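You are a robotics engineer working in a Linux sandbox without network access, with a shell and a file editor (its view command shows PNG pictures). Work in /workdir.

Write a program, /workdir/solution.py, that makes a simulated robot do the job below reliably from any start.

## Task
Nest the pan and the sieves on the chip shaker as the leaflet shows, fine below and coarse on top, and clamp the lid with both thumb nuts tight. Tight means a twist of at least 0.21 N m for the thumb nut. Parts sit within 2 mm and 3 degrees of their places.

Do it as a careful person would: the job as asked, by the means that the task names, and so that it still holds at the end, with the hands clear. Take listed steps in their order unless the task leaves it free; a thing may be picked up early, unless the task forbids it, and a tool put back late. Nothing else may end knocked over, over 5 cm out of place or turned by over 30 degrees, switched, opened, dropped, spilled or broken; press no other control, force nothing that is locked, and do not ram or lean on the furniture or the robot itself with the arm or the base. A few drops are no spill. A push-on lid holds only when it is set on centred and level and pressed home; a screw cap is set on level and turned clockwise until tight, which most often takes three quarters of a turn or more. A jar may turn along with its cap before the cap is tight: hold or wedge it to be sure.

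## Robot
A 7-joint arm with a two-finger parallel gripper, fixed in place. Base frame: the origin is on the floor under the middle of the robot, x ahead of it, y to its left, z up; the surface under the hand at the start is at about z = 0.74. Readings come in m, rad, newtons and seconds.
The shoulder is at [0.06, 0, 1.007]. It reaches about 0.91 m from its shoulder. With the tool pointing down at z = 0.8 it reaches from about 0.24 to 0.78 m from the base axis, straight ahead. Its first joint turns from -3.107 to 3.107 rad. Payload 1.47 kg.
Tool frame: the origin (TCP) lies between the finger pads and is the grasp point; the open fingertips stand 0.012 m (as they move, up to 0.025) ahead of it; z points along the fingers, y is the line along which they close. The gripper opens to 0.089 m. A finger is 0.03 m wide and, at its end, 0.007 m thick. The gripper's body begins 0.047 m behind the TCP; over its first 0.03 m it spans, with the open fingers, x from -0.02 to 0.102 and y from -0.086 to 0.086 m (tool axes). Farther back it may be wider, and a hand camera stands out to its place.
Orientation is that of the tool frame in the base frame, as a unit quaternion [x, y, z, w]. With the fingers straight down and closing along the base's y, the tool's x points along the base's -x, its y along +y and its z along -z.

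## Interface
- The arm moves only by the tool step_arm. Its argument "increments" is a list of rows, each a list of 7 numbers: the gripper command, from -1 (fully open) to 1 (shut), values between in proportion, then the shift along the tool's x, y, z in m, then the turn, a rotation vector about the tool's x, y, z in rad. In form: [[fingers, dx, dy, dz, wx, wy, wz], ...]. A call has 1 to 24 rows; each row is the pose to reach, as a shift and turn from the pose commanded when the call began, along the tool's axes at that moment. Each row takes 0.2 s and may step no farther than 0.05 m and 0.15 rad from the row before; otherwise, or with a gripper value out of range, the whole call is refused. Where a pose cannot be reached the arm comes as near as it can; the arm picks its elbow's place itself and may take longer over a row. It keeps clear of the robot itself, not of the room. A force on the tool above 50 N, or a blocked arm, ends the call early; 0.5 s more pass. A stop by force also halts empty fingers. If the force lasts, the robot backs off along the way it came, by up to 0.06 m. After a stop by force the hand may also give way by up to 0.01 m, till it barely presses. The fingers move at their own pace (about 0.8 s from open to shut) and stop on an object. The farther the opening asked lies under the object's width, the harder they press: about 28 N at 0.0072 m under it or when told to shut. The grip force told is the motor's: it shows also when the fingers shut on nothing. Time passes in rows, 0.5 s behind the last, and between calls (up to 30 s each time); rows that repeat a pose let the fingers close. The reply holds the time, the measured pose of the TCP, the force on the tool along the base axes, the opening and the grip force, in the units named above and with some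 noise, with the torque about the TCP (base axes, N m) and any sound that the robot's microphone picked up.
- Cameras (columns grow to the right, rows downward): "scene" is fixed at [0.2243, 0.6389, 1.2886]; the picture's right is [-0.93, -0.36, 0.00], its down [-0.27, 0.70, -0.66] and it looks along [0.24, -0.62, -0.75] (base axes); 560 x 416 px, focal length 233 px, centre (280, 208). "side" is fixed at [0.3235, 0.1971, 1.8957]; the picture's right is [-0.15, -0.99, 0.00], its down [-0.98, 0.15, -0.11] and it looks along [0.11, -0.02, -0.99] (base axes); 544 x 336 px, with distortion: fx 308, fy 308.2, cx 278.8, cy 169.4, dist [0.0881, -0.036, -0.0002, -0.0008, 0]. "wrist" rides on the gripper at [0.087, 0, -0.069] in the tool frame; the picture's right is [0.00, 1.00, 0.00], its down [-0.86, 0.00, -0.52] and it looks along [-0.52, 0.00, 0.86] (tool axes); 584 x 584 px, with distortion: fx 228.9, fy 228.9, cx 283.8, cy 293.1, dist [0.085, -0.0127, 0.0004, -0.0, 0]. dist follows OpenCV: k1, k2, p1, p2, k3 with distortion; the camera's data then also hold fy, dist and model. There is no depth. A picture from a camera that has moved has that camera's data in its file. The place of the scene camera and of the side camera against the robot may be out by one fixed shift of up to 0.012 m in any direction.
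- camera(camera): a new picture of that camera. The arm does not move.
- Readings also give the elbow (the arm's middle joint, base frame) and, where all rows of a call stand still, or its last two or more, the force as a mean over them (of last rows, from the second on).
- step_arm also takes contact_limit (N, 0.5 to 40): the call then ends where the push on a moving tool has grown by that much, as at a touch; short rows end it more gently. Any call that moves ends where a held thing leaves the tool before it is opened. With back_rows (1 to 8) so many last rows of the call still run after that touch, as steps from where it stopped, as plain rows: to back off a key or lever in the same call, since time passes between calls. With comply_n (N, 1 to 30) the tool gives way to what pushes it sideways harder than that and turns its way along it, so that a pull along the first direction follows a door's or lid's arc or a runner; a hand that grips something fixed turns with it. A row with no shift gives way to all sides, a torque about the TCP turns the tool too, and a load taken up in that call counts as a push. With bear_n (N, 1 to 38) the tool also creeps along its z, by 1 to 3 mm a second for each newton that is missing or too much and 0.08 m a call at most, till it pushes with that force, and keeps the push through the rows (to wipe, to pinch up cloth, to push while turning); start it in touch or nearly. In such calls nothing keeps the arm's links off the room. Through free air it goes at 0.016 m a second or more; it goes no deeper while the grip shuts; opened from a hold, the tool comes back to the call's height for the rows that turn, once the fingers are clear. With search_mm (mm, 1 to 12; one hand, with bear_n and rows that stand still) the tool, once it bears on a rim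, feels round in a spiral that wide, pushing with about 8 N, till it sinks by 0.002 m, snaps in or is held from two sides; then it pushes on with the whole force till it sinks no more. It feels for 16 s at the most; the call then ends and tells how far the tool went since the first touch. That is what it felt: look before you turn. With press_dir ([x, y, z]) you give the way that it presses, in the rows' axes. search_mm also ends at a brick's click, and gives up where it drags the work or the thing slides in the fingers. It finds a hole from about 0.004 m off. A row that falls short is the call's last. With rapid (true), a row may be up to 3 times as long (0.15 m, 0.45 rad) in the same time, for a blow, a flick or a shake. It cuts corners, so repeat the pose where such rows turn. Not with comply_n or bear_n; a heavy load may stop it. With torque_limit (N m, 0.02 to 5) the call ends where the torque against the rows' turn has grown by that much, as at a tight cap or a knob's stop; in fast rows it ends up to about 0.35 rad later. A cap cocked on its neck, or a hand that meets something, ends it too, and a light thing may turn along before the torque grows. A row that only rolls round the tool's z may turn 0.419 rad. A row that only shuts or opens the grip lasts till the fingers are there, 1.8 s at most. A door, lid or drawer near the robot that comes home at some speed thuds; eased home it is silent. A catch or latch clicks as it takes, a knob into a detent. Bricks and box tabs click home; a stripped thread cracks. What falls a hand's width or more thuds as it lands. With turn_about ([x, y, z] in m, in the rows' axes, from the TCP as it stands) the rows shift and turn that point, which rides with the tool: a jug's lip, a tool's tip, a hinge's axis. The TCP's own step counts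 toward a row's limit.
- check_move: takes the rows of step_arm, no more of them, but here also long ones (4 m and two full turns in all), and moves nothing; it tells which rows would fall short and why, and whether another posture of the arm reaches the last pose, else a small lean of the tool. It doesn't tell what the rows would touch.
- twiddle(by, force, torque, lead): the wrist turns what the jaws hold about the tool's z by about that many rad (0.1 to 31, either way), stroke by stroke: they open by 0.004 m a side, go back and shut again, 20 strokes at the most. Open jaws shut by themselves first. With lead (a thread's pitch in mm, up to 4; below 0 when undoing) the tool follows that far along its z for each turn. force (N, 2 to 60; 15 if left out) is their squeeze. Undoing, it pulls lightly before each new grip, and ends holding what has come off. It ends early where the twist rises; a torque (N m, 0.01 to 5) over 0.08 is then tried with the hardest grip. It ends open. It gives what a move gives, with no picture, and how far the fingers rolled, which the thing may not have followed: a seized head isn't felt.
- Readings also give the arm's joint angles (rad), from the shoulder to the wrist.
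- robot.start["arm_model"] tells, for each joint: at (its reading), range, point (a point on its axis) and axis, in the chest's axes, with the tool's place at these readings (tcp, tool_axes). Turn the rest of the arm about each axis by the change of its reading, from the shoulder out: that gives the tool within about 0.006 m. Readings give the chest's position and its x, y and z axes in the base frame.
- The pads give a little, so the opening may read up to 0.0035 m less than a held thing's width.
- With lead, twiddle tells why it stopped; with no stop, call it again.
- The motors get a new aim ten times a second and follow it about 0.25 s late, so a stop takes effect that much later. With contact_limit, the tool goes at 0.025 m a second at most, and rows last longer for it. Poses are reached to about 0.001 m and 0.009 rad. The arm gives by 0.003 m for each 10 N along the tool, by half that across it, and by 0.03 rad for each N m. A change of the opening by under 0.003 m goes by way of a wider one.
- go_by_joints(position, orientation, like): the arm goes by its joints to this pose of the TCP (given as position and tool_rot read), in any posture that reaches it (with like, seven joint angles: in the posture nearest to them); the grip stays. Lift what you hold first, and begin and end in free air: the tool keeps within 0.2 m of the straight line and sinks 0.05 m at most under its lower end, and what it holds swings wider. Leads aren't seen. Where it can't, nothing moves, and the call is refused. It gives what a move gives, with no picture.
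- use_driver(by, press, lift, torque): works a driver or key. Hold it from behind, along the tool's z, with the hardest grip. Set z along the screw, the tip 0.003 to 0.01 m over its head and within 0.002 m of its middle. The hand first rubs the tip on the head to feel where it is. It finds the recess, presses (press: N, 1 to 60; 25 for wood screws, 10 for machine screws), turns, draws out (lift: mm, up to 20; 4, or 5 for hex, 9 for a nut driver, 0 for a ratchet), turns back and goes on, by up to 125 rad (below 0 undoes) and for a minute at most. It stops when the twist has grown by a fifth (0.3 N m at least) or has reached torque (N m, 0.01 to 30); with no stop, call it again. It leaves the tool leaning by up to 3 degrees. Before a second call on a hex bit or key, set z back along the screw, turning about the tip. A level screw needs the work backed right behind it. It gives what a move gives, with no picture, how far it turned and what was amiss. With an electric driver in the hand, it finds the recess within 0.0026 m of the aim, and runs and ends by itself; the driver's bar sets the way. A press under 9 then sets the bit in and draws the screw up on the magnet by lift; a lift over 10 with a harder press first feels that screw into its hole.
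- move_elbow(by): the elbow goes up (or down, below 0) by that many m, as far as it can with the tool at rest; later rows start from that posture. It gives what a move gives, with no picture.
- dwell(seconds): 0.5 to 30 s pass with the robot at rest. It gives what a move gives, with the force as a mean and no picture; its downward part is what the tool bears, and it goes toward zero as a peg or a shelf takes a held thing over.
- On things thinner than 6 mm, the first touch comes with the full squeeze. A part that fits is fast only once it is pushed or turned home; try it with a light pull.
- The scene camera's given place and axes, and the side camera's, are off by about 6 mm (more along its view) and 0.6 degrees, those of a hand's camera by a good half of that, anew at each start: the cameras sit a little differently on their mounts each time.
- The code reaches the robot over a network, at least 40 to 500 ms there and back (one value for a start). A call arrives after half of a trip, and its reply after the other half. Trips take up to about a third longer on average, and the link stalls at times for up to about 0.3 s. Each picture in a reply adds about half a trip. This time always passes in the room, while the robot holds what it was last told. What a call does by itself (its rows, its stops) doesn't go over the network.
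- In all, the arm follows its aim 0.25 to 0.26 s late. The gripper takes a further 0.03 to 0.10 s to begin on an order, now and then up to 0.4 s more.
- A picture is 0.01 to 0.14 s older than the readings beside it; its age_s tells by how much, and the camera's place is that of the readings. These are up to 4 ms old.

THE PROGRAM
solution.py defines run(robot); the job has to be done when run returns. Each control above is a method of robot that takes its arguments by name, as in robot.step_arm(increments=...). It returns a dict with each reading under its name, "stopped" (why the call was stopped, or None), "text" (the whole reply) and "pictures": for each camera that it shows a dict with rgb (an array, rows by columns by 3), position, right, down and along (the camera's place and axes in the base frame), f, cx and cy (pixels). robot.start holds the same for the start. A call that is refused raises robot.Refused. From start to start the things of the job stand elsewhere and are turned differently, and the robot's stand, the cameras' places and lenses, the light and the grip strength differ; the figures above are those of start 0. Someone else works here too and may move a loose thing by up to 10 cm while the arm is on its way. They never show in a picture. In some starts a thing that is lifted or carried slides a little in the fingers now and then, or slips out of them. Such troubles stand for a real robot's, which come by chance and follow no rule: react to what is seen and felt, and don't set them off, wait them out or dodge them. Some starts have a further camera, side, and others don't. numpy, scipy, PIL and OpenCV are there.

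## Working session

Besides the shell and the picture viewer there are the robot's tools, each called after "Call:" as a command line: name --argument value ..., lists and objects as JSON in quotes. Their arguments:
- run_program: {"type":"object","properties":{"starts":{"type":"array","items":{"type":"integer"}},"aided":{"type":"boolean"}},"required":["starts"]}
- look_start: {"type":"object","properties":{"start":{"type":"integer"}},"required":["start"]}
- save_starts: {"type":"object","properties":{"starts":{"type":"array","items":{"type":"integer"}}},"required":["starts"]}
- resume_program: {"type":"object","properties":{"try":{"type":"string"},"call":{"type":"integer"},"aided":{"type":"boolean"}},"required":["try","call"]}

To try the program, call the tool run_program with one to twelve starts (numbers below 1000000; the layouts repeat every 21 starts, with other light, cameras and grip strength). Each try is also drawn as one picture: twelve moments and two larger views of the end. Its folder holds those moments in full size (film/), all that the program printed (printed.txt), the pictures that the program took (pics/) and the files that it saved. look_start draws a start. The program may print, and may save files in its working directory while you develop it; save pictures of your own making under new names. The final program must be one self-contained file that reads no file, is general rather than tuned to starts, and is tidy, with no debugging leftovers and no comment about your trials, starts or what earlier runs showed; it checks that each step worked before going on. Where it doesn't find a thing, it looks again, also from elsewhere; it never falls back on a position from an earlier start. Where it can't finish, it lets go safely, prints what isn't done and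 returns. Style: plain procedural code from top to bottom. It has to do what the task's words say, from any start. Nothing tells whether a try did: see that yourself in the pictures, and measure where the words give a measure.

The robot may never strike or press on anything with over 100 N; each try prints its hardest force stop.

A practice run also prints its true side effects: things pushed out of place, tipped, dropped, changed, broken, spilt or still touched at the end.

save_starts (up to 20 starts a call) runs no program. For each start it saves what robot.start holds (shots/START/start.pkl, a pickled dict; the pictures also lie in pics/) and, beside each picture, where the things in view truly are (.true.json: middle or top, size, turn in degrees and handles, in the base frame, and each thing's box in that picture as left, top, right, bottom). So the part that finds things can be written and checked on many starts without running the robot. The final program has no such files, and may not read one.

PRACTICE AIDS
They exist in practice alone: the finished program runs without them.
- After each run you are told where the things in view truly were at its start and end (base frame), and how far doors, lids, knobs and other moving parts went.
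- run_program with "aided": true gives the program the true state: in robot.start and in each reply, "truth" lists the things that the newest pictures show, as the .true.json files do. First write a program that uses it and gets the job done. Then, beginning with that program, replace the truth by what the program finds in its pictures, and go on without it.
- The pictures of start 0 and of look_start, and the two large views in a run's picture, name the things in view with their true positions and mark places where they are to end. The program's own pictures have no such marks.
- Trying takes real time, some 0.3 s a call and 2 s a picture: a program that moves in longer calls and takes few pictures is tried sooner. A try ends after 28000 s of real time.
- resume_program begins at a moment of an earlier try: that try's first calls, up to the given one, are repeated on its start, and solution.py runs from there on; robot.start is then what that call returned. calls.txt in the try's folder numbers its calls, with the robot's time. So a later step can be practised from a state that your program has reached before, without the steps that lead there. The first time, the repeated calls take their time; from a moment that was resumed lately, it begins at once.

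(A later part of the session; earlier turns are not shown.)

```bash
cd /workdir; cat src/p4_act.py
```

```text
# ---------------------------------------------------------------- moving

def hand():
    return frame(S.reading['position'], Rotation.from_quat(S.reading['tool_rot']).as_matrix())


def grip_width(kind):
    return {'nut': 0.029, 'lid': 0.025}.get(kind, 0.004)


def close_to(a, b, distance, angle):
    return np.linalg.norm((a - b)[:3, 3]) < distance and np.linalg.norm(rotvec_of(inverse(a) @ b)) < angle


def command(name, aim, **arguments):
    """Run a control that takes the hand to aim; notices when the part has left the fingers.

    Rows count from the pose last commanded, so that is kept in S.aim.
    """
    S.reading = getattr(S.robot, name)(**arguments)
    relaxed = hand() @ frame(-(S.reading['ft_force'] @ hand()[:3, :3]) * (0.00015, 0.00015, 0.0003))
    S.aim = aim if not S.reading['stopped'] and close_to(aim, relaxed, 0.002, 0.03) else relaxed
    if S.held and S.reading['finger_gap'] < 0.6 * grip_width(S.held):
        S.loose.append((S.held, upright((*(hand() @ S.load)[:2, 3], S.table))))
        S.held = None
        raise Lost
    return S.reading['stopped']


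def step(rows, **options):
    fingers = float(np.clip(1 - 2 * S.gap / FULL_GAP, -1, 1))
    increments = [[fingers, *np.round(row, 6).tolist()] for row in rows]
    return command('step_arm', nudged(S.aim, rows[-1]), increments=increments, **options)


def set_gap(gap):
    if gap != S.gap:
        S.gap = gap
        step(np.zeros((2, 6)))


def move(target, pace=0.03, **options):
    """Go straight to the pose, at most pace in a row; tells why it stopped early, if it did."""
    for _ in range(6):
        change = inverse(S.aim) @ target
        way = np.concatenate([change[:3, 3], rotvec_of(change)])
        count = int(max(np.linalg.norm(way[:3]) / pace, np.linalg.norm(way[3:]) / 0.12)) + 1
        rows = [way * k / count for k in range(1, min(count, 23) + 1)]
        stopped = step(rows + rows[-1:], **options)
        if stopped or count <= 23:
            break
    return stopped


def lift(height, pace=0.015, **options):
    return move(raised(S.aim, height), pace, **options)


def rise():
    """Go up to carrying height, leaning the hand as far as the reach calls for."""
    here = S.aim
    if here[2, 3] < S.table + CARRY - 0.01:
        tops = np.array([leaned(here, CARRY, lean) for lean in (0, 0.08, 0.16, 0.24, 0.32, 0.4)])
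        top = tops[np.argmax(postures(tops)[1] >= 0)]
        if not close_to(here, top, 1, 0.02):
            lift(min(0.03, S.table + CARRY - here[2, 3]))
        move(top)


def travel(target):
    """Go by the joints to a pose at carrying height or above, over the top where something is in the way."""
    rise()
    if close_to(hand(), target, 0.004, 0.03):
        return
    start, end = np.array(S.reading['joint angles']), postures(target[None])[0][0]
    legs = [(target, end)]
    load = None
    if S.held:
        points = outline(S.held, Z)[:, :3]
        points = place(S.load, np.vstack([points, points * (1, 1, 0)]))
        load = np.array([points.min(0), points.max(0)])
    if S.shaker is not None and room(np.linspace(start, end, 25)[2:-2], S.reading['finger_gap'], obstacles(), load) < 0.012:
        middle = arm((start + end)[None] / 2)[0][0]
        out = middle[:2, 3] - S.shoulder[:2]
        middle[:3, 3] = (*(S.shoulder[:2] + out * min(1, 0.58 / np.linalg.norm(out))), S.table + CARRY + 0.09)
        legs.insert(0, (middle, postures(middle[None])[0][0]))
    for pose, joints in legs:
        try:
            command('go_by_joints', pose, position=pose[:3, 3].tolist(), like=joints.tolist(),
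                    orientation=Rotation.from_matrix(pose[:3, :3]).as_quat().tolist())
        except S.robot.Refused:
            move(pose)
    if not close_to(hand(), target, 0.01, 0.1):
        raise Failed('the arm did not get where it was sent')


# ---------------------------------------------------------------- keeping track of the things

def snapshot():
    return make_view(S.robot.camera(camera='wrist')['pictures']['wrist'], S.reading)


def see_load(view):
    """Measure how the part sits in the fingers, where it may have slid or swivelled; tells whether it shows."""
    pads = frame(0.012 * Z)
    slides = spread(view.hand @ pads, span(0.008, 0.002), [0], span(0.012, 0.002), [0], span(0.42, 0.07), [0])
    slack = np.array([0.005, 0.0002, 0.005, 0.005, 0.1, 0.02]) if S.held == 'nut' else FREE
    pose, score = best_fit([view], S.held, slides @ inverse(pads) @ S.load, slack)
    load = inverse(view.hand) @ pose
    # A nut is too small for its distance to be told well: it has moved only if it has done so across the view.
    sight = (S.load - S.mount)[:3, 3]
    across = np.linalg.norm(np.cross((load - S.load)[:3, 3], sight)) / np.linalg.norm(sight)
    if score > THERE and (S.held != 'nut' or across > 0.0015 or tilt_of(inverse(S.load) @ load) > 0.1):
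        S.load = load
    return score > THERE


def look():
    """A picture of the room; a held part is measured in it and then left out."""
    view = snapshot()
    if S.held:
        view.shows_load = see_load(view)
        hide_load(view)
    return view


def note_parts(views):
    """Update the loose parts from these views; gives those that were seen."""
    seen, kept = [], []
    for kind in dict.fromkeys(S.left):
        wanted = S.left.count(kind) - (S.held == kind)
        found = find(views, kind)[:wanted]
        others = [pose for name, pose in S.loose if name == kind and all(apart(pose, new) > 0.02 for new in found)]
        others.sort(key=lambda pose: len(showing(views, kind, pose)))
        seen += [(kind, pose) for pose in found]
        kept += [(kind, pose) for pose in others[:wanted - len(found)]]
    S.loose = seen + kept
    return seen


def note_shaker(views):
    """Update the shaker's pose from these views, with its rods in the same order; tells whether it was seen."""
    for pose in find(views, 'shaker')[:1]:
        if S.shaker is not None and abs(wrap(yaw_of(pose) - yaw_of(S.shaker))) > np.pi / 2:
            pose = pose @ turn(np.pi * Z)
        S.shaker = pose
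        return True
    return False


def outlook(angle, out=0.5, height=0.38, lean=0.35):
    position = (*(S.shoulder[:2] + out * np.array([np.cos(angle), np.sin(angle)])), S.table + height)
    return upright(position, angle) @ DOWN @ turn(lean * Y)


def survey(needed):
    """Look over the table, from more and more places, till the needed things are all seen."""
    rounds = ([outlook(S.ahead + angle) for angle in (0.7, 0, -0.7)],
              [outlook(S.ahead + angle, 0.34, 0.36, 0.2) for angle in (-1.1, -0.35, 0.35, 1.1)],
              [outlook(S.ahead + angle, 0.68, 0.36, 0.5) for angle in (1.3, 0.8, 0.3, -0.3, -0.8, -1.3)])
    views = []
    for poses in rounds:
        rise()
        if not S.held:
            set_gap(FULL_GAP if views else 0.01)
        for pose in sorted(poses, key=lambda pose: abs(bearing(pose) - np.sign(bearing(hand()) - S.ahead) * np.pi)):
            travel(pose)
            views.append(look())
        names = ['shaker'] if 'shaker' in needed and note_shaker(views) else []
        names += [kind for kind, _ in note_parts(views)]
        missing = [kind for kind in needed if names.count(kind) < needed.count(kind)]
        if not missing:
            return views
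    raise Failed(f'the {missing[0]} is not to be seen')


def shaker_views():
    """Pictures of the shaker from above, with the camera on three sides of it."""
    views = []
    for swing in (1.9, 0, -1.9):
        out = np.linalg.norm(S.shaker[:2, 3] - S.shoulder[:2])
        travel(outlook(bearing(S.shaker), min(out, 0.63), CARRY + 0.02 * bool(S.stack or S.held), 0) @ turn(swing * Z))
        views.append(look())
    return views


def take_stock():
    """Find the shaker and all the parts, and calibrate the wrist camera on them."""
    views = survey(['shaker', *PARTS]) + shaker_views()
    S.shaker, *poses = calibrate(views, [('shaker', S.shaker)] + S.loose)
    S.loose = [(kind, pose) for (kind, _), pose in zip(S.loose, poses)]
    S.on_table = [pose[:2, 3] for pose in poses]


def shaker_stays(view):
    """Whether the shaker is where it was; if this picture leaves a doubt, it is found and measured anew."""
    pose, score = fit_near([view], 'shaker', S.shaker, 0.006)
    if score > THERE and close_to(pose, S.shaker, 0.002, 0.03):
        return True
    before = S.shaker
    pose, score = fit_near(shaker_views(), 'shaker', before, 0.012, span(0.06, 0.03))
    if score < SEEN:
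        survey(['shaker'])
        pose, score = fit_near(shaker_views(), 'shaker', S.shaker, 0.012, span(0.06, 0.03))
    S.shaker = before if close_to(pose, before, 0.001, 0.015) else pose
    return False


def see_on_stack(view, kind, goal):
    """The pose of a bowl or the lid that lies at about its goal, or None."""
    offsets, tilts = span(0.009, 0.003), span(0.12, 0.06)
    pose, score = best_fit([view], kind, spread(goal, offsets, offsets, [0, 0.004, 0.008], tilts, tilts, [0]), FREE)
    return pose if score > THERE and colour_share(view, kind, pose) > 0.5 else None


# ---------------------------------------------------------------- taking a part

def nearest(kind, near):
    return min((pose for name, pose in S.loose if name == kind), key=lambda pose: apart(pose, near))


def locate(kind, goal, near):
    """Bring the hand over the loose part of this kind that is nearest to a pose; gives its pose as seen from there."""
    for _ in range(8):
        pose = nearest(kind, near)
        way = plan(kind, righted(pose), goal)
        out = np.clip(np.linalg.norm(pose[:2, 3] - S.shoulder[:2]), 0.35, 0.63)
        travel(way.hover if way else outlook(bearing(pose), out, 0.33, 0.2))
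        view = look()
        askew = see_on_stack(view, kind, goal) if kind != 'nut' and on_shaker(pose) else None
        if askew is not None:
            pose[:] = askew
            return pose
        note_parts([view])
        if nearest(kind, pose) is pose:
            survey([kind] * S.left.count(kind))
        elif apart(nearest(kind, pose), pose) < 0.02:
            # Whether a fallen nut is upside down shows only from close by.
            if way and kind == 'nut' and S.fallen and tipped(nearest(kind, pose)) != 1:
                move(raised(way.final, 0.07))
                note_parts([look()])
            return nearest(kind, pose)
    raise Failed(f'the {kind} does not stay where it is seen')


def grasp(kind, pose, way):
    """From above, take a last look at the part, close the fingers on it and lift it."""
    set_gap(way.gap)
    travel(way.hover)
    move(raised(way.final, 0.055))
    seen, score = fit_near([look()], kind, pose, 0.006, {'lid': span(0.06, 0.03), 'nut': span(0.17, 0.17)}.get(kind, [0]))
    if score < THERE:
        raise Lost
    final = (frame((seen - pose)[:3, 3]) if kind in BOWLS else seen @ inverse(pose)) @ way.final
    move(raised(final, 0.035))
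    if move(final, 0.005, contact_limit=4) and (hand() - final)[2, 3] > 0.002:
        raise Lost
    set_gap(0)
    if abs(S.reading['finger_gap'] / grip_width(kind) - 1) > (1.2 if kind in BOWLS else 0.15):
        raise Lost
    S.held, S.load = kind, frame((inverse(hand()) @ final)[:3, 3] * (1, 0, 1)) @ inverse(way.grip)
    S.loose = [(name, other) for name, other in S.loose if other is not pose]
    lift(0.055)
    if not look().shows_load:
        lift(-0.055, 0.004, contact_limit=3)
        let_go()
        S.loose.append((kind, pose))
        raise Lost
    move(way.hover)


def fetch(kind, goal, near):
    """Pick a part up for its goal; where the plan has a stop on the way, it is put down there."""
    pose = locate(kind, goal, near)
    way = plan(kind, pose, goal)
    if not way:
        raise Failed(f'the {kind} cannot be reached with a grip that is clear of the other things')
    grasp(kind, pose, way)
    if way.goal is not goal:
        set_aside(way.goal)
        raise Lost


def let_go():
    kind, S.held = S.held, None
    set_gap(open_gap(kind))


def get_clear(kind):
    """After a miss or a slip, open the fingers and go up."""
    set_gap(open_gap(kind))
    rise()


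# ---------------------------------------------------------------- putting a part in its place

# Where to try a part that does not go into its seat, around where the seat is taken to be.
PROBES = np.vstack([np.zeros(6), circle(0.0012, 0, 6), circle(0.0024, 0, 10)])[:, :3]


def above(goal):
    """How far the held part is above its goal."""
    return (hand() @ S.load - goal)[2, 3]


def put(pose, pace=0.03, **options):
    """Move the held part to this pose."""
    return move(pose @ inverse(S.load), pace, **options)


def bring(index):
    """Carry the held part over its place on the shaker; gives that place, turned as suits the arm."""
    checked = False
    for _ in range(3):
        way = way_to_put(S.held, goal_of(index), inverse(S.load))
        if not way:
            break
        goal = way.final @ S.load
        travel(way.hover)
        if checked or shaker_stays(look()):
            return goal
        checked = True
    set_aside(free_spot())
    raise Lost


def insert(goal, depth):
    """Lower the held bowl or lid into its seat, which it enters depth above the goal."""
    put(raised(goal, depth + 0.012))
    for count, offset in enumerate(PROBES):
        if count % 4 == 0:
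            look()
        put(raised(frame(offset) @ goal, depth + 0.003))
        put(raised(frame(offset) @ goal, -0.001), 0.0015, contact_limit=3)
        if above(goal) < depth - 0.003:
            break
        lift(0.003)
    else:
        lift(0.012)
        set_aside(free_spot())
        raise Lost
    for _ in range(3):
        if above(goal) < 0.003 and apart(hand() @ S.load, goal) < 0.0009:
            break
        put(raised(goal, max(above(goal), 0.002)), 0.001, contact_limit=3)
        lift(-0.001 - above(goal), 0.0015, contact_limit=3)


def stack(index):
    """Seat the held bowl or lid on the shaker's axis, let go of it and see that it sits right."""
    kind, goal = S.held, bring(index)
    insert(goal, ROD_H - STACK_H - LID_H if kind == 'lid' else SKIRT)
    let_go()
    lift(0.05)
    pose = see_on_stack(look(), kind, goal)
    if pose is None or apart(pose, goal) > 0.0018 or (pose - goal)[2, 3] > 0.003 or tilt_of(pose) > 0.045:
        S.loose.append((kind, goal))
        raise Lost
    return pose


def set_aside(spot):
    """Put the held part down on the table."""
    kind = S.held
    way = way_to_put(kind, spot, inverse(S.load))
    if not way:
        raise Failed(f'there is no room to put the {kind} down')
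    spot = way.final @ S.load
    travel(way.hover)
    look()
    put(raised(spot, 0.02))
    lift(-0.024, 0.002, contact_limit=3)
    let_go()
    S.loose.append((kind, spot))
    lift(0.05)


# ---------------------------------------------------------------- the nuts

SEAT_H = STACK_H + BAR_H
# The torque that a nut has to bear, with a margin over the 0.21 N m that count as tight.
TIGHT = 0.29


def swing(axis, angle, pace, **options):
    """Turn the hand about the upright line through axis, anticlockwise from above; gives the angle turned."""
    rolls = tilt_of(S.aim) < 0.02 and np.linalg.norm((S.aim[:3, 3] - axis)[:2]) < 0.0012
    count = int(abs(angle) / (pace if rolls else min(pace, 0.14))) + 1
    turned, stopped = 0, None
    for rows in np.array_split(np.full(count, angle / count), max(count // 24, int(abs(angle) / 3.15)) + 1):
        start = S.aim
        centre = np.zeros(3) if rolls else place(inverse(start), axis[None])[0]
        spins = np.outer(np.cumsum(rows), -Z if rolls else Z @ start[:3, :3])
        rows = np.hstack([centre - Rotation.from_rotvec(spins).apply(centre), spins])
        stopped = step([*rows, rows[-1]], **options)
        turned += wrap(yaw_of(S.aim @ inverse(start)) - np.sign(angle)) + np.sign(angle)
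        if stopped:
            break
    return turned, stopped


def swing_to(axis, yaw, grip, high, low):
    """Turn the hand within its range till the grip's nut has this yaw."""
    middle = (high + low) / 2
    angle = yaw - middle - wrap(yaw_of(S.aim @ inverse(grip)) - middle)
    if abs(angle) > 0.05:
        swing(axis, angle, 0.4)


def screwed(nut, angle):
    """The nut's pose after a clockwise turn by angle."""
    return nudged(nut, (0, 0, -PITCH * angle / (2 * np.pi), 0, 0, -angle))


def start_nut(index):
    """Set the held nut on its rod and turn it till the thread holds it against a light pull; gives its pose."""
    goal = bring(index)
    for attempt in range(4):
        put(raised(goal, LEAD_IN + 0.012))
        look()
        high, low = turning_range(goal, inverse(S.load))
        goal = upright(goal[:3, 3], high)
        put(raised(goal, LEAD_IN + 0.005))
        put(raised(goal, -0.005), 0.0015, contact_limit=3)
        if above(goal) > 0.0015 or attempt:
            step(np.zeros((2, 6)), bear_n=8, search_mm=5 + attempt, press_dir=(-Z @ hand()[:3, :3]).tolist())
        axis = (goal if apart(hand() @ S.load, goal) > 0.001 else hand() @ S.load)[:3, 3]
        lift(-0.002, 0.001, contact_limit=3)
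        turned, _ = swing(axis, -min(high - low, np.pi), 0.14, torque_limit=0.15)
        if lift(0.012, 0.001, contact_limit=5):
            let_go()
            return screwed(goal, -turned)
        swing(axis, -turned, 0.4)
    set_aside(free_spot())
    raise Lost


def see_nut(views, nut):
    """The nut's pose on its rod, from these views."""
    guesses = spread(nut, [0], [0], span(0.006, 0.001), [0], [0], [-0.17, 0, 0.17])
    seen, score = best_fit(views, 'nut', guesses, FREE * (0, 0, 1, 0, 0, 1))
    if score < SEEN:
        raise Failed('a nut is not on its rod')
    return seen


def twist(nut):
    """The torque with which the nut resists a clockwise turn."""
    return (S.reading['ft_torque'] + np.cross((hand() - nut)[:3, 3], S.reading['ft_force']))[2]


def stroke(nut, turning, angle, pace, torque):
    """Grip the nut on two flats and turn it clockwise; gives its new pose and whether it bore the torque."""
    grip, high, low = turning
    start = high - (high - yaw_of(nut)) % FLAT
    nut = upright(nut[:3, 3], start)
    swing_to(nut[:3, 3], start, *turning)
    if not close_to(S.aim, nut @ grip, 0.0005, 0.01):
        move(nut @ grip)
    set_gap(0)
    if abs(S.reading['finger_gap'] - grip_width('nut')) > 0.004:
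        raise Failed('a nut is not on its rod')
    limit = float(max(torque - twist(nut), 0.1))
    turned, stopped = swing(nut[:3, 3], -min(angle, start - low, np.pi), pace, torque_limit=limit)
    return screwed(nut, -turned), bool(stopped)


def run_down(nut):
    """Turn the nut down its rod till it all but touches the lid's bar; gives its new pose."""
    turning, stops = turning_grip(nut), 0
    move(upright(nut[:3, 3], yaw_of(hand() @ DOWN)) @ turning[0])
    for _ in range(60):
        left = (nut[2, 3] - S.table - SEAT_H) / PITCH * 2 * np.pi - 0.5
        if left < 0.1 or stops == 2:
            return nut
        nut, stopped = stroke(nut, turning, left, 0.28, 0.2)
        set_gap(0.044)
        stops = stops + 1 if stopped else 0
    raise Failed('a nut does not go down its rod')


def tighten(nut):
    """Go to the nut and turn it a little; tells whether it bore the torque, in which case it gets a firm last turn."""
    turning = grip, high, low = turning_grip(nut)
    if apart(hand(), nut) > 0.03:
        finals = np.array([upright(nut[:3, 3], yaw) @ grip for yaw in np.linspace(high, (high + low) / 2, 5)])
        way = approach(finals, np.arange(5.0), [open_gap('nut')] * 5, 0.03, obstacles(stack=False))
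        if not way:
            raise Failed('a nut cannot be reached on its rod')
        travel(way.hover)
        move(raised(way.final, 0.02))
        move(way.final, 0.004, contact_limit=4)
    _, bore = stroke(upright(nut[:3, 3], yaw_of(see_nut([look()], nut))), turning, 0.38, 0.03, TIGHT)
    if bore:
        swing(nut[:3, 3], -0.2, 0.08)
    set_gap(0.044)
    return bore


def clamp():
    """Tighten the nuts by turns, so that the lid stays level, till each has borne the torque four times."""
    borne = [0, 0]
    for index in [1, 0] * 20:
        borne[index] += tighten(S.nuts[index])
        if min(borne) >= 4:
            return
    raise Failed('the nuts do not get tight')
```

```bash
cd /workdir; cat src/p5_setup.py; cat dev/debug.py; cat tr.sh build.sh
```

```text
# ---------------------------------------------------------------- the job

def set_up(robot):
    """Take the arm's and the cameras' data from the start."""
    start = robot.start
    model, picture, scene = start['arm_model'], start['pictures']['wrist'], start['pictures']['scene']
    chest = frame(start['chest position'])
    S.robot, S.reading, S.gap = robot, start, start['finger_gap']
    S.aim = hand()
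    S.at, S.limits, S.axes = (np.array(model[key], float) for key in ('at', 'range', 'axis'))
    S.axes /= np.linalg.norm(S.axes, axis=1, keepdims=True)
    S.points = place(chest, np.array(model['point']))
    S.tool_at = chest @ frame(model['tcp'], Rotation.from_matrix(np.transpose(model['tool_axes'])).as_matrix())
    S.shoulder = S.points[1]
    S.arm_length = np.linalg.norm(np.diff(S.points[[1, 3, 5]], axis=0), axis=1).sum()
    S.mount = inverse(hand()) @ frame(picture['position'], camera_axes(picture))
    S.told_axes = S.mount[:3, :3].copy()
    S.ahead = bearing(frame(scene['position'] + scene['along'] * (TABLE_Z - scene['position'][2]) / scene['along'][2]))
    S.table, S.shaker, S.stack, S.lid = TABLE_Z, None, 0, None
    S.loose, S.left, S.nuts, S.fallen = [], list(PARTS), [], False
    S.held, S.load = None, None


def persist(kind, action):
    """Do the action, again if the part is missed or slips; gives its result."""
    for _ in range(12):
        try:
            return action()
        except Lost:
            S.fallen |= kind == 'nut'
            get_clear(kind)
    raise Failed(f'the {kind} could not be brought to its place')


def bring_closer():
    """Move the nuts that the finished stack would bar the way to."""
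    S.stack, S.lid = STACK_H, frame(STACK_H * Z)
    barred = [pose for kind, pose in S.loose if kind == 'nut' and not plan(kind, pose, goal_of(5))]
    S.stack, S.lid = 0, None
    for pose in barred:
        persist('nut', lambda: (fetch('nut', free_spot(), pose), set_aside(free_spot())))


def fit_part(index):
    fetch(PARTS[index], goal_of(index), goal_of(index))
    return start_nut(index) if PARTS[index] == 'nut' else stack(index)


def check_work():
    """With the hand clear, see that the lid lies level on the stack and that both nuts are down on it."""
    views = shaker_views()
    lid, score = best_fit(views, 'lid', (S.shaker @ S.lid)[None], FREE)
    if score < THERE or not close_to(lid, goal_of(4), 0.003, np.pi) or tilt_of(lid) > 0.05:
        raise Failed('the lid does not sit right')
    for nut in S.nuts:
        if abs((see_nut(views, nut) - nut)[2, 3]) > 0.003:
            raise Failed('a nut is not down on the lid')


def give_up():
    """Put down what the hand holds: on a free spot or, if that cannot be, on whatever is below."""
    for put_down in (lambda: set_aside(free_spot()), lambda: lift(-CARRY - 0.1, 0.005, contact_limit=3)):
        try:
            if S.held:
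                put_down()
        except (Failed, Lost, S.robot.Refused):
            continue
    S.held = None
    set_gap(max(S.gap, 0.048))


def do_job():
    lift(max(0, S.table + 0.36 - hand()[2, 3]), 0.03)
    take_stock()
    bring_closer()
    for index, kind in enumerate(PARTS):
        pose = persist(kind, lambda: fit_part(index))
        S.left.remove(kind)
        if kind in BOWLS:
            S.stack = goal_of(index)[2, 3] - S.table + BOWL_H
        elif kind == 'lid':
            S.lid = inverse(S.shaker) @ upright((*pose[:2, 3], S.table + STACK_H), yaw_of(pose))
        else:
            S.nuts.append(run_down(pose))
    clamp()
    check_work()


def run(robot):
    set_up(robot)
    try:
        do_job()
        print('Done: the stack is nested and both nuts are tight.')
    except (Failed, robot.Refused) as reason:
        print(f'Stopped: {reason}. Not done:', ', '.join([*(f'fitting the {kind}' for kind in S.left), 'clamping the lid']))
        give_up()
        rise()


# ======== practice-only tracing (not part of the final program)
import pickle as _pickle, time as _time, traceback as _tb, sys as _sys
np.set_printoptions(precision=4, suppress=True, linewidth=200)
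_D = SimpleNamespace(seat={}, n=0, depth=0, calls=0, truth=None, out=open('trace.txt', 'w', buffering=1))
def _log(*a):
    print(f"{S.reading['t']:6.1f} #{_D.calls:<4d}" + ' ' * _D.depth, *a, file=_D.out)
def _fmt(v):
    if isinstance(v, np.ndarray) and v.shape == (4, 4):
        return f"<{v[0,3]:.4f} {v[1,3]:.4f} {v[2,3]:.4f} y{np.degrees(yaw_of(v if v[2,2]>0 else v@DOWN)):.1f} t{np.degrees(tilt_of(v)):.1f}{'' if v[2,2]>0 else ' v'}>"
    if isinstance(v, SimpleNamespace):
        return f"way({_fmt(v.final)} c{v.clear:.3f})" if hasattr(v, 'final') else f'view{getattr(v,"n","")}'
    if isinstance(v, (list, tuple)): return '[' + ', '.join(map(_fmt, v)) + ']'
    if isinstance(v, np.ndarray): return str(v) if v.size < 8 else f'arr{v.shape}'
    if isinstance(v, (float, np.floating)): return f'{v:.4f}'
    return str(v)[:60]
def _trace(name, args=True, enter=True):
    if name not in globals(): return
    f = globals()[name]
    def g(*a, **k):
        if enter: _log('>', name, _fmt(a) if args else '')
        _D.depth += 1
        try: r = f(*a, **k)
        except BaseException as e:
            _D.depth -= 1; _log('!', name, repr(e)); raise
        _D.depth -= 1
        if r is not None or not enter: _log('<', name, '' if enter or not args else _fmt(a), '=', _fmt(r))
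        return r
    globals()[name] = g
_command = command
def command(name, aim, **k):
    try: return _command(name, aim, **k)
    finally:
        _D.calls += 1
        r = S.reading
        if r['gripper_force'] > 5: _D.grip = r['gripper_force']
        extra = [l for l in r['text'].split('\n') if l.split(':')[0] not in ('t','position','tool_rot','ft_force','ft_torque','finger_gap','gripper_force','joint angles','elbow','chest position','chest axes',"joints allow a turn about the tool's z of",'stopped','truth') and not l.startswith('stopped')]
        _log(name[:4], len(k.get('increments', [])), {a: b for a, b in k.items() if a in ('contact_limit','torque_limit','search_mm','bear_n')} or '', _fmt(hand()), 'e', np.round((hand()-aim)[:3,3]*1000,1).tolist(), 'F', r['ft_force'], 'M', r['ft_torque'], 'g', r['finger_gap'], (r['stopped'] or '')[:50], ' | '.join(extra)[:250])
def snapshot():
    r = S.robot.camera(camera='wrist'); _D.calls += 1
    pic = r['pictures']['wrist']
    state = {k: v for k, v in S.reading.items() if k not in ('pictures', 'truth')}
    jpg = cv2.imencode('.png', pic['rgb'])[1]
    _pickle.dump(dict(pic={k: v for k, v in pic.items() if k != 'rgb'}, png=jpg, state=state, truth=r.get('truth'),
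                      S={k: v for k, v in vars(S).items() if k not in ('robot', 'reading')}, where=[f.name for f in _tb.extract_stack() if f.name not in ('g',)][-6:]), open(f'v{_D.n:03d}.pkl', 'wb'))
    view = make_view(pic, S.reading); view.n = _D.n; _D.n += 1
    tr = ''
    if r.get('truth'):
        old = _D.truth or {}
        for t in r['truth']:
            key = (t['name'], tuple(t['centre']), t['tilt'])
            if key not in old: tr += f" {t['name']}{t['centre']}y{t['yaw']}t{t['tilt']}"
            old[key] = 1
        _D.truth = old
    _log('look', view.n, tr)
    return view
for _n in ('survey','take_stock','locate','grasp','insert','bring','stack','set_down','fetch','start_nut','run_down','tighten','stroke','bring_closer','set_aside','fit_part','get_clear'): _trace(_n)
for _n in ('best_fit','note_parts','choose_grip','calibrate','see_nut','turning_grip','see_on_stack','shaker_stays'): _trace(_n, args=_n in ('choose_grip',), enter=False)
_find = find
def find(*a, **k):
    global best_fit
    keep, best_fit = best_fit, _best_fit_plain
    try: return _find(*a, **k)
    finally: best_fit = keep
_calibrate = calibrate
def calibrate(*a):
    global best_fit
    keep, best_fit = best_fit, _best_fit_plain
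    try: return _calibrate(*a)
    finally:
        best_fit = keep; _log('mount', S.mount[:3, 3], 'table', S.table)
_see_load = see_load
def see_load(*a):
    r = _see_load(*a); _log('load', S.load[:3, 3], 'axis', S.load[:3,2], r); return r
_run = run
def run(robot):
    try: _run(robot)
    except Exception:
        print(_tb.format_exc()[-900:])
    print('end t', S.reading['t'], 'views', _D.n, 'cpu', round(_time.process_time()))
_trace('clamp'); _trace('plan', enter=False)
_tighten = tighten
def tighten(nut):
    r = _tighten(nut)
    if _D.truth is not None:
        T = [t for t in S.robot.camera(camera='wrist')['truth'] if t['name'] == 'thumb nut']; _D.calls += 1
        T.sort(key=lambda t: np.linalg.norm(np.array(t['centre'][:2]) - goal_of(5)[:2, 3]))
        _log('TRUE', [t['yaw'] for t in T], r, _D.grip)
    return r
_start_nut = start_nut
def start_nut(index):
    r = _start_nut(index)
    if _D.truth is not None:
        T = [t for t in S.robot.camera(camera='wrist')['truth'] if t['name'] == 'thumb nut']; _D.calls += 1
        T.sort(key=lambda t: np.linalg.norm(np.array(t['centre'][:2]) - r[:2, 3]))
        _D.seat[index - 5] = round(T[0]['yaw'] + (S.table + ROD_H - LEAD_IN - r[2, 3]) / PITCH * 360); _log('SEATYAW', index, _D.seat[index - 5], T[0]['centre'])
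    return r
#!/bin/bash
# tr.sh run from to : compact trace
awk -v a=$2 -v b=$3 '{n=substr($2,2)+0} n>=a && n<=b' runs/$1/trace.txt | sed -E "s/ M \[[^]]*\]//; s/ +/ /g; s/mean force: \[[^]]*\]//; s/stopped in row ([0-9]+): the (force|torque)[^|]*/STOP\1 /; s/'contact_limit': /c/; s/'torque_limit': /t/; s/0\.([0-9]{4})/.\1/g" | grep -v "< best_fit.*XX" | cut -c1-${4:-190}
#!/bin/bash
cd /workdir
cat src/p*.py > solution.py
if [ "$1" != final ]; then echo -e "\n\n_best_fit_plain = best_fit" >> solution.py; cat dev/debug.py >> solution.py; [ -n "$2" ] && cat "$2" >> solution.py; fi
python3 -m py_compile solution.py && echo built
```

```bash
cd /workdir; ls runs | tail -15; for r in 028_start44 028_start47; do echo == $r; ls runs/$r | grep -v pkl; cat runs/$r/printed.txt; n=$(grep -n "> fit_part \[2\]" runs/$r/trace.txt | head -1 | cut -d: -f1); tail -n +$n runs/$r/trace.txt | grep -v "best_fit" | sed -E "s/ M \[[^]]*\]//; s/ F \[[^]]*\]//; s/ +/ /g" | cut -c1-230 | head -50; done
```

```text
026_start8
027_start14
027_start7
028_start40
028_start41
028_start42
028_start43
028_start44
028_start45
028_start46
028_start47
028_start48
028_start49
028_start50
028_start51
== 028_start44
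calls.txt
film
film.png
pics
printed.txt
solution.py
trace.txt
Stopped: the medium sieve does not stay where it is seen. Not done: fitting the medium sieve, fitting the coarse sieve, fitting the lid, fitting the nut, fitting the nut, clamping the lid
end t 344.5 views 71 cpu 78
 123.5 #78 > fit_part [2]
 123.5 #78 > fetch [medium sieve, <0.4693 -0.3671 0.8529 y-4.8 t0.0>, <0.4693 -0.3671 0.8529 y-4.8 t0.0>]
 123.5 #78 > locate [medium sieve, <0.4693 -0.3671 0.8529 y-4.8 t0.0>, <0.4693 -0.3671 0.8529 y-4.8 t0.0>]
 123.5 #78 < choose_grip [medium sieve, <0.5026 -0.6779 0.7389 y-0.2 t0.0>, <0.4693 -0.3671 0.8529 y-4.8 t0.0>] = way(<0.4900 -0.6301 0.7829 y14.8 t17.2 v> c0.026)
 123.5 #78 < plan [medium sieve, <0.5026 -0.6779 0.7389 y-0.2 t0.0>, <0.4693 -0.3671 0.8529 y-4.8 t0.0>] = way(<0.4900 -0.6301 0.7829 y14.8 t17.2 v> c0.026)
 126.3 #79 step 6 <0.4773 -0.4160 1.0302 y10.3 t0.3 v> e [-0.6, -0.5, 1.3] g 0.0299 
 127.7 #80 go_b 0 <0.4899 -0.6305 1.0287 y14.1 t25.6 v> e [-0.1, -0.4, -0.2] g 0.0299 
 127.7 #81 look 24 
 127.7 #81 < note_parts = [[medium sieve, <0.5031 -0.6776 0.7389 y-0.0 t0.0>], [nut, <0.4240 -0.5375 0.7389 y2.2 t0.0>]]
 127.7 #81 < locate = <0.5031 -0.6776 0.7389 y-0.0 t0.0>
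 127.7 #81 < choose_grip [medium sieve, <0.5031 -0.6776 0.7389 y-0.0 t0.0>, <0.4693 -0.3671 0.8529 y-4.8 t0.0>] = way(<0.4903 -0.6298 0.7829 y15.0 t17.2 v> c0.026)
 127.7 #81 < plan [medium sieve, <0.5031 -0.6776 0.7389 y-0.0 t0.0>, <0.4693 -0.3671 0.8529 y-4.8 t0.0>] = way(<0.4903 -0.6298 0.7829 y15.0 t17.2 v> c0.026)
 127.7 #81 > grasp [medium sieve, <0.5031 -0.6776 0.7389 y-0.0 t0.0>, way(<0.4903 -0.6298 0.7829 y15.0 t17.2 v> c0.026)]
 130.7 #82 step 2 <0.4902 -0.6305 1.0285 y14.3 t25.8 v> e [0.2, -0.4, -0.4] g 0.0421 mean force: [-0.08, 0.16, 0.13]
 133.0 #83 step 8 <0.4905 -0.6300 0.8365 y15.1 t17.4 v> e [0.2, -0.2, -1.4] g 0.0421 
 133.0 #84 look 25 
 134.6 #85 step 2 <0.4890 -0.6295 0.8165 y15.1 t17.3 v> e [-0.8, 0.2, -1.4] g 0.0421 
 136.8 #86 step 8 {'contact_limit': 4} <0.4899 -0.6301 0.7828 y15.1 t17.3 v> e [0.1, -0.4, -0.1] g 0.0421 
 138.5 #87 step 2 <0.4899 -0.6300 0.7825 y15.1 t17.2 v> e [0.1, -0.3, -0.4] g 0.0049 mean force: [-0.01, 0.05, -0.07]
 140.1 #88 step 5 <0.4895 -0.6296 0.8383 y15.1 t17.2 v> e [-0.3, 0.1, 0.4] g 0.0049 
 140.1 #89 look 26 medium sieve[0.502, -0.681, 0.831]y-4.0t17
 140.1 #89 load [-0.0012 0.0488 0.0445] axis [-0.0012 0.0008 -1. ] True
 142.9 #90 step 8 <0.4904 -0.6288 1.0314 y14.7 t25.9 v> e [0.1, 1.0, 2.5] g 0.0 stopped in row 8: the held thing left the tool; th heard: thud
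 142.9 #90 ! grasp Lost()
 142.9 #90 ! fetch Lost()
 142.9 #90 ! fit_part Lost()
 142.9 #90 > get_clear [medium sieve]
 144.4 #91 step 2 <0.4904 -0.6288 1.0310 y14.7 t25.9 v> e [-0.1, -0.0, -0.3] g 0.0299 mean force: [-0.08, -0.01, -0.08]
 144.4 #91 > fit_part [2]
 144.4 #91 > fetch [medium sieve, <0.4693 -0.3671 0.8529 y-4.8 t0.0>, <0.4693 -0.3671 0.8529 y-4.8 t0.0>]
 144.4 #91 > locate [medium sieve, <0.4693 -0.3671 0.8529 y-4.8 t0.0>, <0.4693 -0.3671 0.8529 y-4.8 t0.0>]
 144.4 #91 < choose_grip [medium sieve, <0.5070 -0.6898 0.7389 y0.0 t0.0>, <0.4693 -0.3671 0.8529 y-4.8 t0.0>] = way(<0.4942 -0.6420 0.7829 y15.0 t22.9 v> c0.022)
 144.4 #91 < plan [medium sieve, <0.5070 -0.6898 0.7389 y0.0 t0.0>, <0.4693 -0.3671 0.8529 y-4.8 t0.0>] = way(<0.4942 -0.6420 0.7829 y15.0 t22.9 v> c0.022)
 146.2 #92 go_b 0 <0.4941 -0.6423 1.0291 y14.5 t27.1 v> e [-0.1, -0.3, 0.2] g 0.0299 
 146.2 #93 look 27 medium sieve[0.513, -0.712, 0.761]y-4.0t0
 146.2 #93 < note_parts = [[medium sieve, <0.5140 -0.7092 0.7389 y-0.0 t0.0>], [nut, <0.4234 -0.5374 0.7389 y-5.8 t0.0>]]
 146.2 #93 < choose_grip [medium sieve, <0.5140 -0.7092 0.7389 y-0.0 t0.0>, <0.4693 -0.3671 0.8529 y-4.8 t0.0>] = way(<0.4893 -0.6664 0.7829 y30.0 t22.9 v> c0.022)
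 146.2 #93 < plan [medium sieve, <0.5140 -0.7092 0.7389 y-0.0 t0.0>, <0.4693 -0.3671 0.8529 y-4.8 t0.0>] = way(<0.4893 -0.6664 0.7829 y30.0 t22.9 v> c0.022)
 149.1 #94 go_b 0 <0.4890 -0.6661 1.0281 y29.9 t32.1 v> e [-0.3, 0.3, -0.8] g 0.0299 
 149.1 #95 look 28 
 149.1 #95 < note_parts = [[medium sieve, <0.5123 -0.7118 0.7389 y-0.0 t0.0>]]
 149.1 #95 < locate = <0.5123 -0.7118 0.7389 y-0.0 t0.0>
 149.1 #95 < choose_grip [medium sieve, <0.5123 -0.7118 0.7389 y-0.0 t0.0>, <0.4693 -0.3671 0.8529 y-4.8 t0.0>] = way(<0.4995 -0.6640 0.7829 y15.0 t28.6 v> c0.018)
 149.1 #95 < plan [medium sieve, <0.5123 -0.7118 0.7389 y-0.0 t0.0>, <0.4693 -0.3671 0.8529 y-4.8 t0.0>] = way(<0.4995 -0.6640 0.7829 y15.0 t28.6 v> c0.018)
 149.1 #95 > grasp [medium sieve, <0.5123 -0.7118 0.7389 y-0.0 t0.0>, way(<0.4995 -0.6640 0.7829 y15.0 t28.6 v> c0.018)]
 152.0 #96 step 2 <0.4889 -0.6661 1.0284 y29.9 t32.1 v> e [-0.4, 0.3, -0.5] g 0.0499 mean force: [0.03, 0.04, -0.01]
 153.3 #97 go_b 0 <0.4990 -0.6644 1.0283 y14.6 t33.0 v> e [-0.5, -0.4, -0.6] g 0.0499 
 155.7 #98 step 8 <0.4999 -0.6647 0.8372 y14.8 t28.4 v> e [0.4, -0.7, -0.7] g 0.0499 
 155.7 #99 look 29 
 157.1 #100 step 2 <0.5005 -0.6653 0.8177 y14.8 t28.4 v> e [0.7, -0.8, -0.2] g 0.0499 
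== 028_start47
calls.txt
film
film.png
pics
printed.txt
solution.py
trace.txt
Stopped: the medium sieve does not stay where it is seen. Not done: fitting the medium sieve, fitting the coarse sieve, fitting the lid, fitting the nut, fitting the nut, clamping the lid
end t 497.2 views 119 cpu 135
 108.1 #63 > fit_part [2]
 108.1 #63 > fetch [medium sieve, <0.5091 -0.1689 0.8511 y14.3 t0.0>, <0.5091 -0.1689 0.8511 y14.3 t0.0>]
 108.1 #63 > locate [medium sieve, <0.5091 -0.1689 0.8511 y14.3 t0.0>, <0.5091 -0.1689 0.8511 y14.3 t0.0>]
 108.1 #63 < choose_grip [medium sieve, <0.6904 -0.5907 0.7371 y-1.5 t0.0>, <0.5091 -0.1689 0.8511 y14.3 t0.0>] = way(<0.6482 -0.5648 0.7811 y-121.5 t34.4 v> c0.014)
 108.1 #63 < plan [medium sieve, <0.6904 -0.5907 0.7371 y-1.5 t0.0>, <0.5091 -0.1689 0.8511 y14.3 t0.0>] = way(<0.6482 -0.5648 0.7811 y-121.5 t34.4 v> c0.014)
 110.9 #64 step 5 <0.5090 -0.1184 1.0269 y-0.5 t0.3 v> e [-0.2, 2.4, -0.2] g 0.03 
 113.4 #65 go_b 0 <0.6482 -0.5651 1.0271 y-121.4 t39.0 v> e [0.0, -0.3, 0.0] g 0.03 
 113.4 #66 look 18 
 113.4 #66 < note_parts = [[medium sieve, <0.6903 -0.5905 0.7371 y0.0 t0.0>]]
 113.4 #66 < locate = <0.6903 -0.5905 0.7371 y0.0 t0.0>
 113.4 #66 < choose_grip [medium sieve, <0.6903 -0.5905 0.7371 y0.0 t0.0>, <0.5091 -0.1689 0.8511 y14.3 t0.0>] = way(<0.6474 -0.5658 0.7811 y-120.0 t34.4 v> c0.014)
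 113.4 #66 < plan [medium sieve, <0.6903 -0.5905 0.7371 y0.0 t0.0>, <0.5091 -0.1689 0.8511 y14.3 t0.0>] = way(<0.6474 -0.5658 0.7811 y-120.0 t34.4 v> c0.014)
 113.4 #66 > grasp [medium sieve, <0.6903 -0.5905 0.7371 y0.0 t0.0>, way(<0.6474 -0.5658 0.7811 y-120.0 t34.4 v> c0.014)]
 116.8 #67 step 2 <0.6483 -0.5649 1.0274 y-121.3 t39.0 v> e [0.1, -0.1, 0.3] g 0.054 mean force: [-0.01, 0.33, 0.11]
 119.0 #68 step 8 <0.6463 -0.5643 0.8378 y-120.3 t34.3 v> e [-1.1, 1.5, 1.7] g 0.054 
 119.0 #69 look 19 
 120.5 #70 step 2 <0.6483 -0.5652 0.8161 y-119.8 t34.4 v> e [0.0, 0.5, 0.0] g 0.054 
 123.0 #71 step 9 {'contact_limit': 4} <0.6499 -0.5677 0.7791 y-119.8 t34.4 v> e [1.6, -2.0, -2.0] g 0.054 
 124.7 #72 step 2 <0.6496 -0.5675 0.7786 y-119.8 t34.4 v> e [-0.3, 0.2, -0.5] g 0.0049 mean force: [-0.09, 0.0, -0.03]
 126.3 #73 step 5 <0.6496 -0.5676 0.8348 y-119.8 t34.4 v> e [-0.3, 0.1, 0.7] g 0.0 
 126.3 #73 ! grasp Lost()
 126.3 #73 ! fetch Lost()
 126.3 #73 ! fit_part Lost()
 126.3 #73 > get_clear [medium sieve]
 127.8 #74 step 2 <0.6496 -0.5677 0.8347 y-119.8 t34.4 v> e [-0.3, 0.0, 0.6] g 0.0296 mean force: [-0.13, -0.09, 0.03]
 129.2 #75 step 4 <0.6489 -0.5675 0.8639 y-119.8 t34.4 v> e [-1.0, 0.2, -0.2] g 0.0296 
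 131.2 #76 step 7 <0.6508 -0.5679 1.0283 y-119.5 t38.7 v> e [0.9, -0.2, 1.2] g 0.0296 
 131.2 #76 > fit_part [2]
 131.2 #76 > fetch [medium sieve, <0.5091 -0.1689 0.8511 y14.3 t0.0>, <0.5091 -0.1689 0.8511 y14.3 t0.0>]
 131.2 #76 > locate [medium sieve, <0.5091 -0.1689 0.8511 y14.3 t0.0>, <0.5091 -0.1689 0.8511 y14.3 t0.0>]
 131.2 #76 < choose_grip [medium sieve, <0.7055 -0.5987 0.7371 y0.0 t0.0>, <0.5091 -0.1689 0.8511 y14.3 t0.0>] = way(<0.6704 -0.5637 0.7811 y45.0 t34.4 v> c0.014)
 131.2 #76 < plan [medium sieve, <0.7055 -0.5987 0.7371 y0.0 t0.0>, <0.5091 -0.1689 0.8511 y14.3 t0.0>] = way(<0.6704 -0.5637 0.7811 y45.0 t34.4 v> c0.014)
 135.8 #77 go_b 0 <0.6705 -0.5637 1.0276 y45.0 t38.9 v> e [0.1, -0.0, 0.5] g 0.0296 
 135.8 #78 look 20 medium sieve[0.755, -0.629, 0.761]y-145.0t0
 135.8 #78 < note_parts = [[medium sieve, <0.7558 -0.6306 0.7371 y-0.0 t0.0>]]
 135.8 #78 < choose_grip [medium sieve, <0.7558 -0.6306 0.7371 y-0.0 t0.0>, <0.5091 -0.1689 0.8511 y14.3 t0.0>] = None
 135.8 #78 < choose_grip [medium sieve, <0.7558 -0.6306 0.7371 y-0.0 t0.0>, <0.4974 -0.4012 0.7371 y0.0 t0.0>] = None
 135.8 #78 < plan [medium sieve, <0.7558 -0.6306 0.7371 y-0.0 t0.0>, <0.5091 -0.1689 0.8511 y14.3 t0.0>] = None
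 140.8 #79 go_b 0 <0.5267 -0.4231 1.0671 y-42.3 t11.6 v> e [-0.1, -0.0, 0.0] g 0.0296 
 140.8 #80 look 21 
 140.8 #80 < note_parts = [[nut, <0.3195 -0.4054 0.7371 y6.0 t0.0>], [nut, <0.3704 -0.3087 0.7371 y-7.8 t0.0>]]
 140.8 #80 > survey [[medium sieve]]
 143.2 #81 step 2 <0.5268 -0.4233 1.0672 y-42.2 t11.6 v> e [0.0, -0.2, 0.1] g 0.0099 mean force: [0.08, -0.09, -0.07]
 145.0 #82 go_b 0 <0.3843 -0.3802 1.1173 y-49.6 t20.3 v> e [-0.3, 0.1, 0.2] g 0.0099 
 145.0 #83 look 22 
 147.7 #84 go_b 0 <0.5530 -0.0829 1.1170 y-9.4 t20.2 v> e [-0.3, -1.1, -0.1] g 0.0099 
 147.7 #85 look 23 
 150.3 #86 go_b 0 <0.4907 0.2545 1.1172 y30.4 t20.1 v> e [0.8, -0.7, 0.1] g 0.0099 
 150.3 #87 look 24 
 150.3 #87 < note_parts = [[coarse sieve, <0.7525 -0.0049 0.7371 y0.0 t0.0>], [lid, <0.3847 0.0496 0.7371 y92.3 t0.0>], [nut, <0.3698 -0.3086 0.7371 y-8.8 t0.0>], [nut, <0.3189 -0.4057 0.7371 y0.5 t0.0>]]
```

```bash
cd /workdir; r=028_start44; ./tr.sh $r 99 150 210 | grep -v best_fit | grep -v choose_grip | head -70; grep -n "" runs/028_start47/calls.txt | sed -n 70,76p | cut -c1-400
```

```text
 155.7 #99 look 29 
 157.1 #100 step 2 <.5005 -.6653 .8177 y14.8 t28.4 v> e [0.7, -0.8, -0.2] F [-0.9, 0.2, 0.6] g .0499 
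 159.6 #101 step 9 {c4} <.5006 -.6639 .7832 y14.8 t28.4 v> e [0.8, 0.6, 0.3] F [0.3, 0.6, 0.0] g .0499 
 161.2 #102 step 2 <.5005 -.6639 .7830 y14.8 t28.4 v> e [0.7, 0.6, 0.1] F [0.6, 0.0, 0.6] g .0049 
 162.9 #103 step 5 <.5002 -.6641 .8370 y14.9 t28.6 v> e [0.4, 0.4, -0.9] F [1.4, 0.3, -0.5] g 0.0 
 162.9 #103 ! grasp Lost()
 162.9 #103 ! fetch Lost()
 162.9 #103 ! fit_part Lost()
 162.9 #103 > get_clear [medium sieve]
 164.5 #104 step 2 <.4999 -.6635 .8378 y14.8 t28.6 v> e [0.1, 1.0, -0.1] F [-0.5, 0.3, -0.8] g 0.03 
 165.8 #105 step 3 <.4984 -.6652 .8676 y14.8 t28.6 v> e [-1.4, -0.7, -0.3] F [-0.4, 0.8, 0.0] g 0.03 
 167.8 #106 step 7 <.4988 -.6654 1.0296 y14.4 t33.2 v> e [-1.0, -0.9, 0.7] F [-0.4, -0.7, 0.3] g 0.03 
 167.8 #106 > fit_part [2]
 167.8 #106 > fetch [medium sieve, <.4693 -.3671 .8529 y-4.8 t0.0>, <.4693 -.3671 .8529 y-4.8 t0.0>]
 167.8 #106 > locate [medium sieve, <.4693 -.3671 .8529 y-4.8 t0.0>, <.4693 -.3671 .8529 y-4.8 t0.0>]
 167.8 #106 < plan [medium sieve, <.5161 -.7268 .7389 y0.0 t0.0>, <.4693 -.3671 .8529 y-4.8 t0.0>] = way(<.4913 -.6839 .7829 y30.0 t28.6 v> c0.018)
 169.8 #107 go_b 0 <.4914 -.6839 1.0284 y30.0 t33.4 v> e [0.1, 0.0, -0.5] F [-0.9, 0.5, -0.7] g 0.03 
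 169.8 #108 look 30 medium sieve[0.516, -0.735, 0.761]y-4.0t0
 169.8 #108 < note_parts = [[medium sieve, <.5166 -.7352 .7389 y0.0 t0.0>]]
 169.8 #108 < locate = <.5166 -.7352 .7389 y0.0 t0.0>
 169.8 #108 < plan [medium sieve, <.5166 -.7352 .7389 y0.0 t0.0>, <.4693 -.3671 .8529 y-4.8 t0.0>] = way(<.4815 -.7002 .7829 y-135.0 t34.4 v> c0.014)
 169.8 #108 > grasp [medium sieve, <.5166 -.7352 .7389 y0.0 t0.0>, way(<.4815 -.7002 .7829 y-135.0 t34.4 v> c0.014)]
 173.0 #109 step 2 <.4915 -.6839 1.0286 y29.9 t33.4 v> e [0.2, 0.0, -0.3] F [-0.7, -0.3, 0.0] g .0538 
 176.9 #110 go_b 0 <.4815 -.6999 1.0285 y-134.5 t38.7 v> e [-0.0, 0.3, -0.4] F [-0.2, -0.6, 0.3] g .0538 
 179.2 #111 step 8 <.4821 -.7003 .8371 y-134.9 t34.2 v> e [0.6, -0.1, -0.8] F [0.6, -0.8, 0.0] g .0538 
 179.2 #112 look 31 
 180.5 #113 step 2 <.4819 -.6995 .8177 y-134.9 t34.2 v> e [-0.1, 0.5, -0.2] F [0.6, 0.6, 0.1] g .0538 
 182.9 #114 step 9 {c4} <.4818 -.6999 .7829 y-134.9 t34.2 v> e [-0.2, 0.1, 0.0] F [0.4, -1.3, 0.4] g .0538 
 184.6 #115 step 2 <.4817 -.6998 .7826 y-134.9 t34.2 v> e [-0.3, 0.2, -0.3] F [0.5, -0.1, 0.2] g .0045 
 186.6 #116 step 5 <.4823 -.6998 .8388 y-134.9 t34.2 v> e [0.3, 0.2, 0.9] F [-0.3, 0.2, 0.9] g 0.0 stopped in row 5: the held thing left the tool; th 
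 186.6 #116 ! grasp Lost()
 186.6 #116 ! fetch Lost()
 186.6 #116 ! fit_part Lost()
 186.6 #116 > get_clear [medium sieve]
 188.0 #117 step 2 <.4823 -.6998 .8388 y-134.9 t34.2 v> e [-0.1, 0.1, 0.3] F [0.6, -0.1, -0.1] g .0296 
 189.4 #118 step 4 <.4819 -.6999 .8682 y-134.9 t34.2 v> e [-0.5, -0.0, -0.3] F [0.4, 0.9, 1.1] g .0296 
 191.5 #119 step 7 <.4802 -.6993 1.0310 y-134.5 t38.6 v> e [-2.2, 0.6, 2.1] F [0.7, 0.0, -0.4] g .0296 
 191.5 #119 > fit_part [2]
 191.5 #119 > fetch [medium sieve, <.4693 -.3671 .8529 y-4.8 t0.0>, <.4693 -.3671 .8529 y-4.8 t0.0>]
 191.5 #119 > locate [medium sieve, <.4693 -.3671 .8529 y-4.8 t0.0>, <.4693 -.3671 .8529 y-4.8 t0.0>]
 191.5 #119 < plan [medium sieve, <.5288 -.7461 .7389 y0.0 t0.0>, <.4693 -.3671 .8529 y-4.8 t0.0>] = way(<.5041 -.7032 .7829 y30.0 t34.4 v> c0.014)
 196.0 #120 go_b 0 <.5043 -.7033 1.0288 y29.7 t43.4 v> e [0.2, -0.1, -0.1] F [-0.7, -0.3, 0.4] g .0296 
 196.0 #121 look 32 medium sieve[0.546, -0.761, 0.761]y-3.0t0
 196.0 #121 < note_parts = [[medium sieve, <.5453 -.7614 .7389 y-0.0 t0.0>]]
 196.0 #121 < plan [medium sieve, <.5453 -.7614 .7389 y-0.0 t0.0>, <.4693 -.3671 .8529 y-4.8 t0.0>] = None
 200.6 #122 go_b 0 <.3993 -.5309 1.0682 y-57.5 t11.4 v> e [0.6, 0.3, -0.7] F [0.4, 0.7, 0.4] g .0296 
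 200.6 #123 look 33 
 200.6 #123 < note_parts = [[nut, <.4239 -.5374 .7389 y0.0 t0.0>], [nut, <.6154 -.3109 .7389 y-1.3 t0.0>]]
 200.6 #123 > survey [[medium sieve]]
 202.9 #124 step 2 <.3993 -.5311 1.0685 y-57.4 t11.4 v> e [0.6, 0.1, -0.4] F [-0.5, 0.0, -0.2] g .0098 
 204.4 #125 go_b 0 <.3066 -.4348 1.1181 y-60.5 t20.2 v> e [-0.1, 0.1, -0.8] F [1.5, 0.0, -0.8] g .0098 
 204.4 #126 look 34 
 207.1 #127 go_b 0 <.5282 -.1744 1.1195 y-20.5 t20.0 v> e [-0.7, -0.6, 0.6] F [-0.4, 0.1, -0.7] g .0098 
 207.1 #128 look 35 
 209.1 #129 go_b 0 <.5301 .1693 1.1184 y19.8 t20.0 v> e [-0.6, 0.2, -0.5] F [0.3, -0.5, -0.1] g .0098 
 209.1 #130 look 36 
 209.1 #130 < note_parts = [[medium sieve, <.5458 -.7621 .7389 y0.0 t0.0>], [coarse sieve, <.7637 -.0762 .7389 y0.0 t0.0>], [lid, <.3417 -.1301 .7389 y69.4 t0.0>], [nut, <.6160 -.3121 .7389 y8.1 t0.0>], [nut, <
 209.1 #130 < survey = [view34, view35, view36]
 209.1 #130 < plan [medium sieve, <.5458 -.7621 .7389 y0.0 t0.0>, <.4693 -.3671 .8529 y-4.8 t0.0>] = None
 215.7 #131 go_b 0 <.3978 -.5323 1.0693 y-57.1 t11.3 v> e [-0.9, -1.1, 0.4] F [0.2, -0.4, 0.5] g .0098 
 215.7 #132 look 37 
 215.7 #132 < note_parts = [[nut, <.4240 -.5370 .7389 y-1.2 t0.0>], [nut, <.6171 -.3111 .7389 y-9.0 t0.0>]]
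 215.7 #132 > survey [[medium sieve]]
 219.1 #133 go_b 0 <.3071 -.4354 1.1191 y-60.3 t20.0 v> e [0.4, -0.5, 0.2] F [-0.1, 0.5, -0.1] g .0098 
 219.1 #134 look 38 
 221.8 #135 go_b 0 <.5286 -.1752 1.1188 y-20.2 t20.1 v> e [-0.3, -1.4, -0.1] F [-0.5, 0.4, -0.3] g .0098 
 221.8 #136 look 39 
 224.4 #137 go_b 0 <.5309 .1676 1.1189 y19.8 t20.0 v> e [0.2, -1.5, 0.0] F [-0.6, -0.1, 0.2] g .0098 
 224.4 #138 look 40 
 224.4 #138 < note_parts = [[medium sieve, <.5459 -.7618 .7389 y0.0 t0.0>], [coarse sieve, <.7634 -.0760 .7389 y0.0 t0.0>], [lid, <.3410 -.1298 .7389 y69.3 t0.0>], [nut, <.6154 -.3116 .7389 y5.0 t0.0>], [nut, <
70:70 120.5 s step_arm
71:71 123.0 s step_arm
72:72 124.7 s step_arm
73:73 126.3 s step_arm
74:74 127.8 s step_arm
75:75 129.2 s step_arm
76:76 131.2 s step_arm
```

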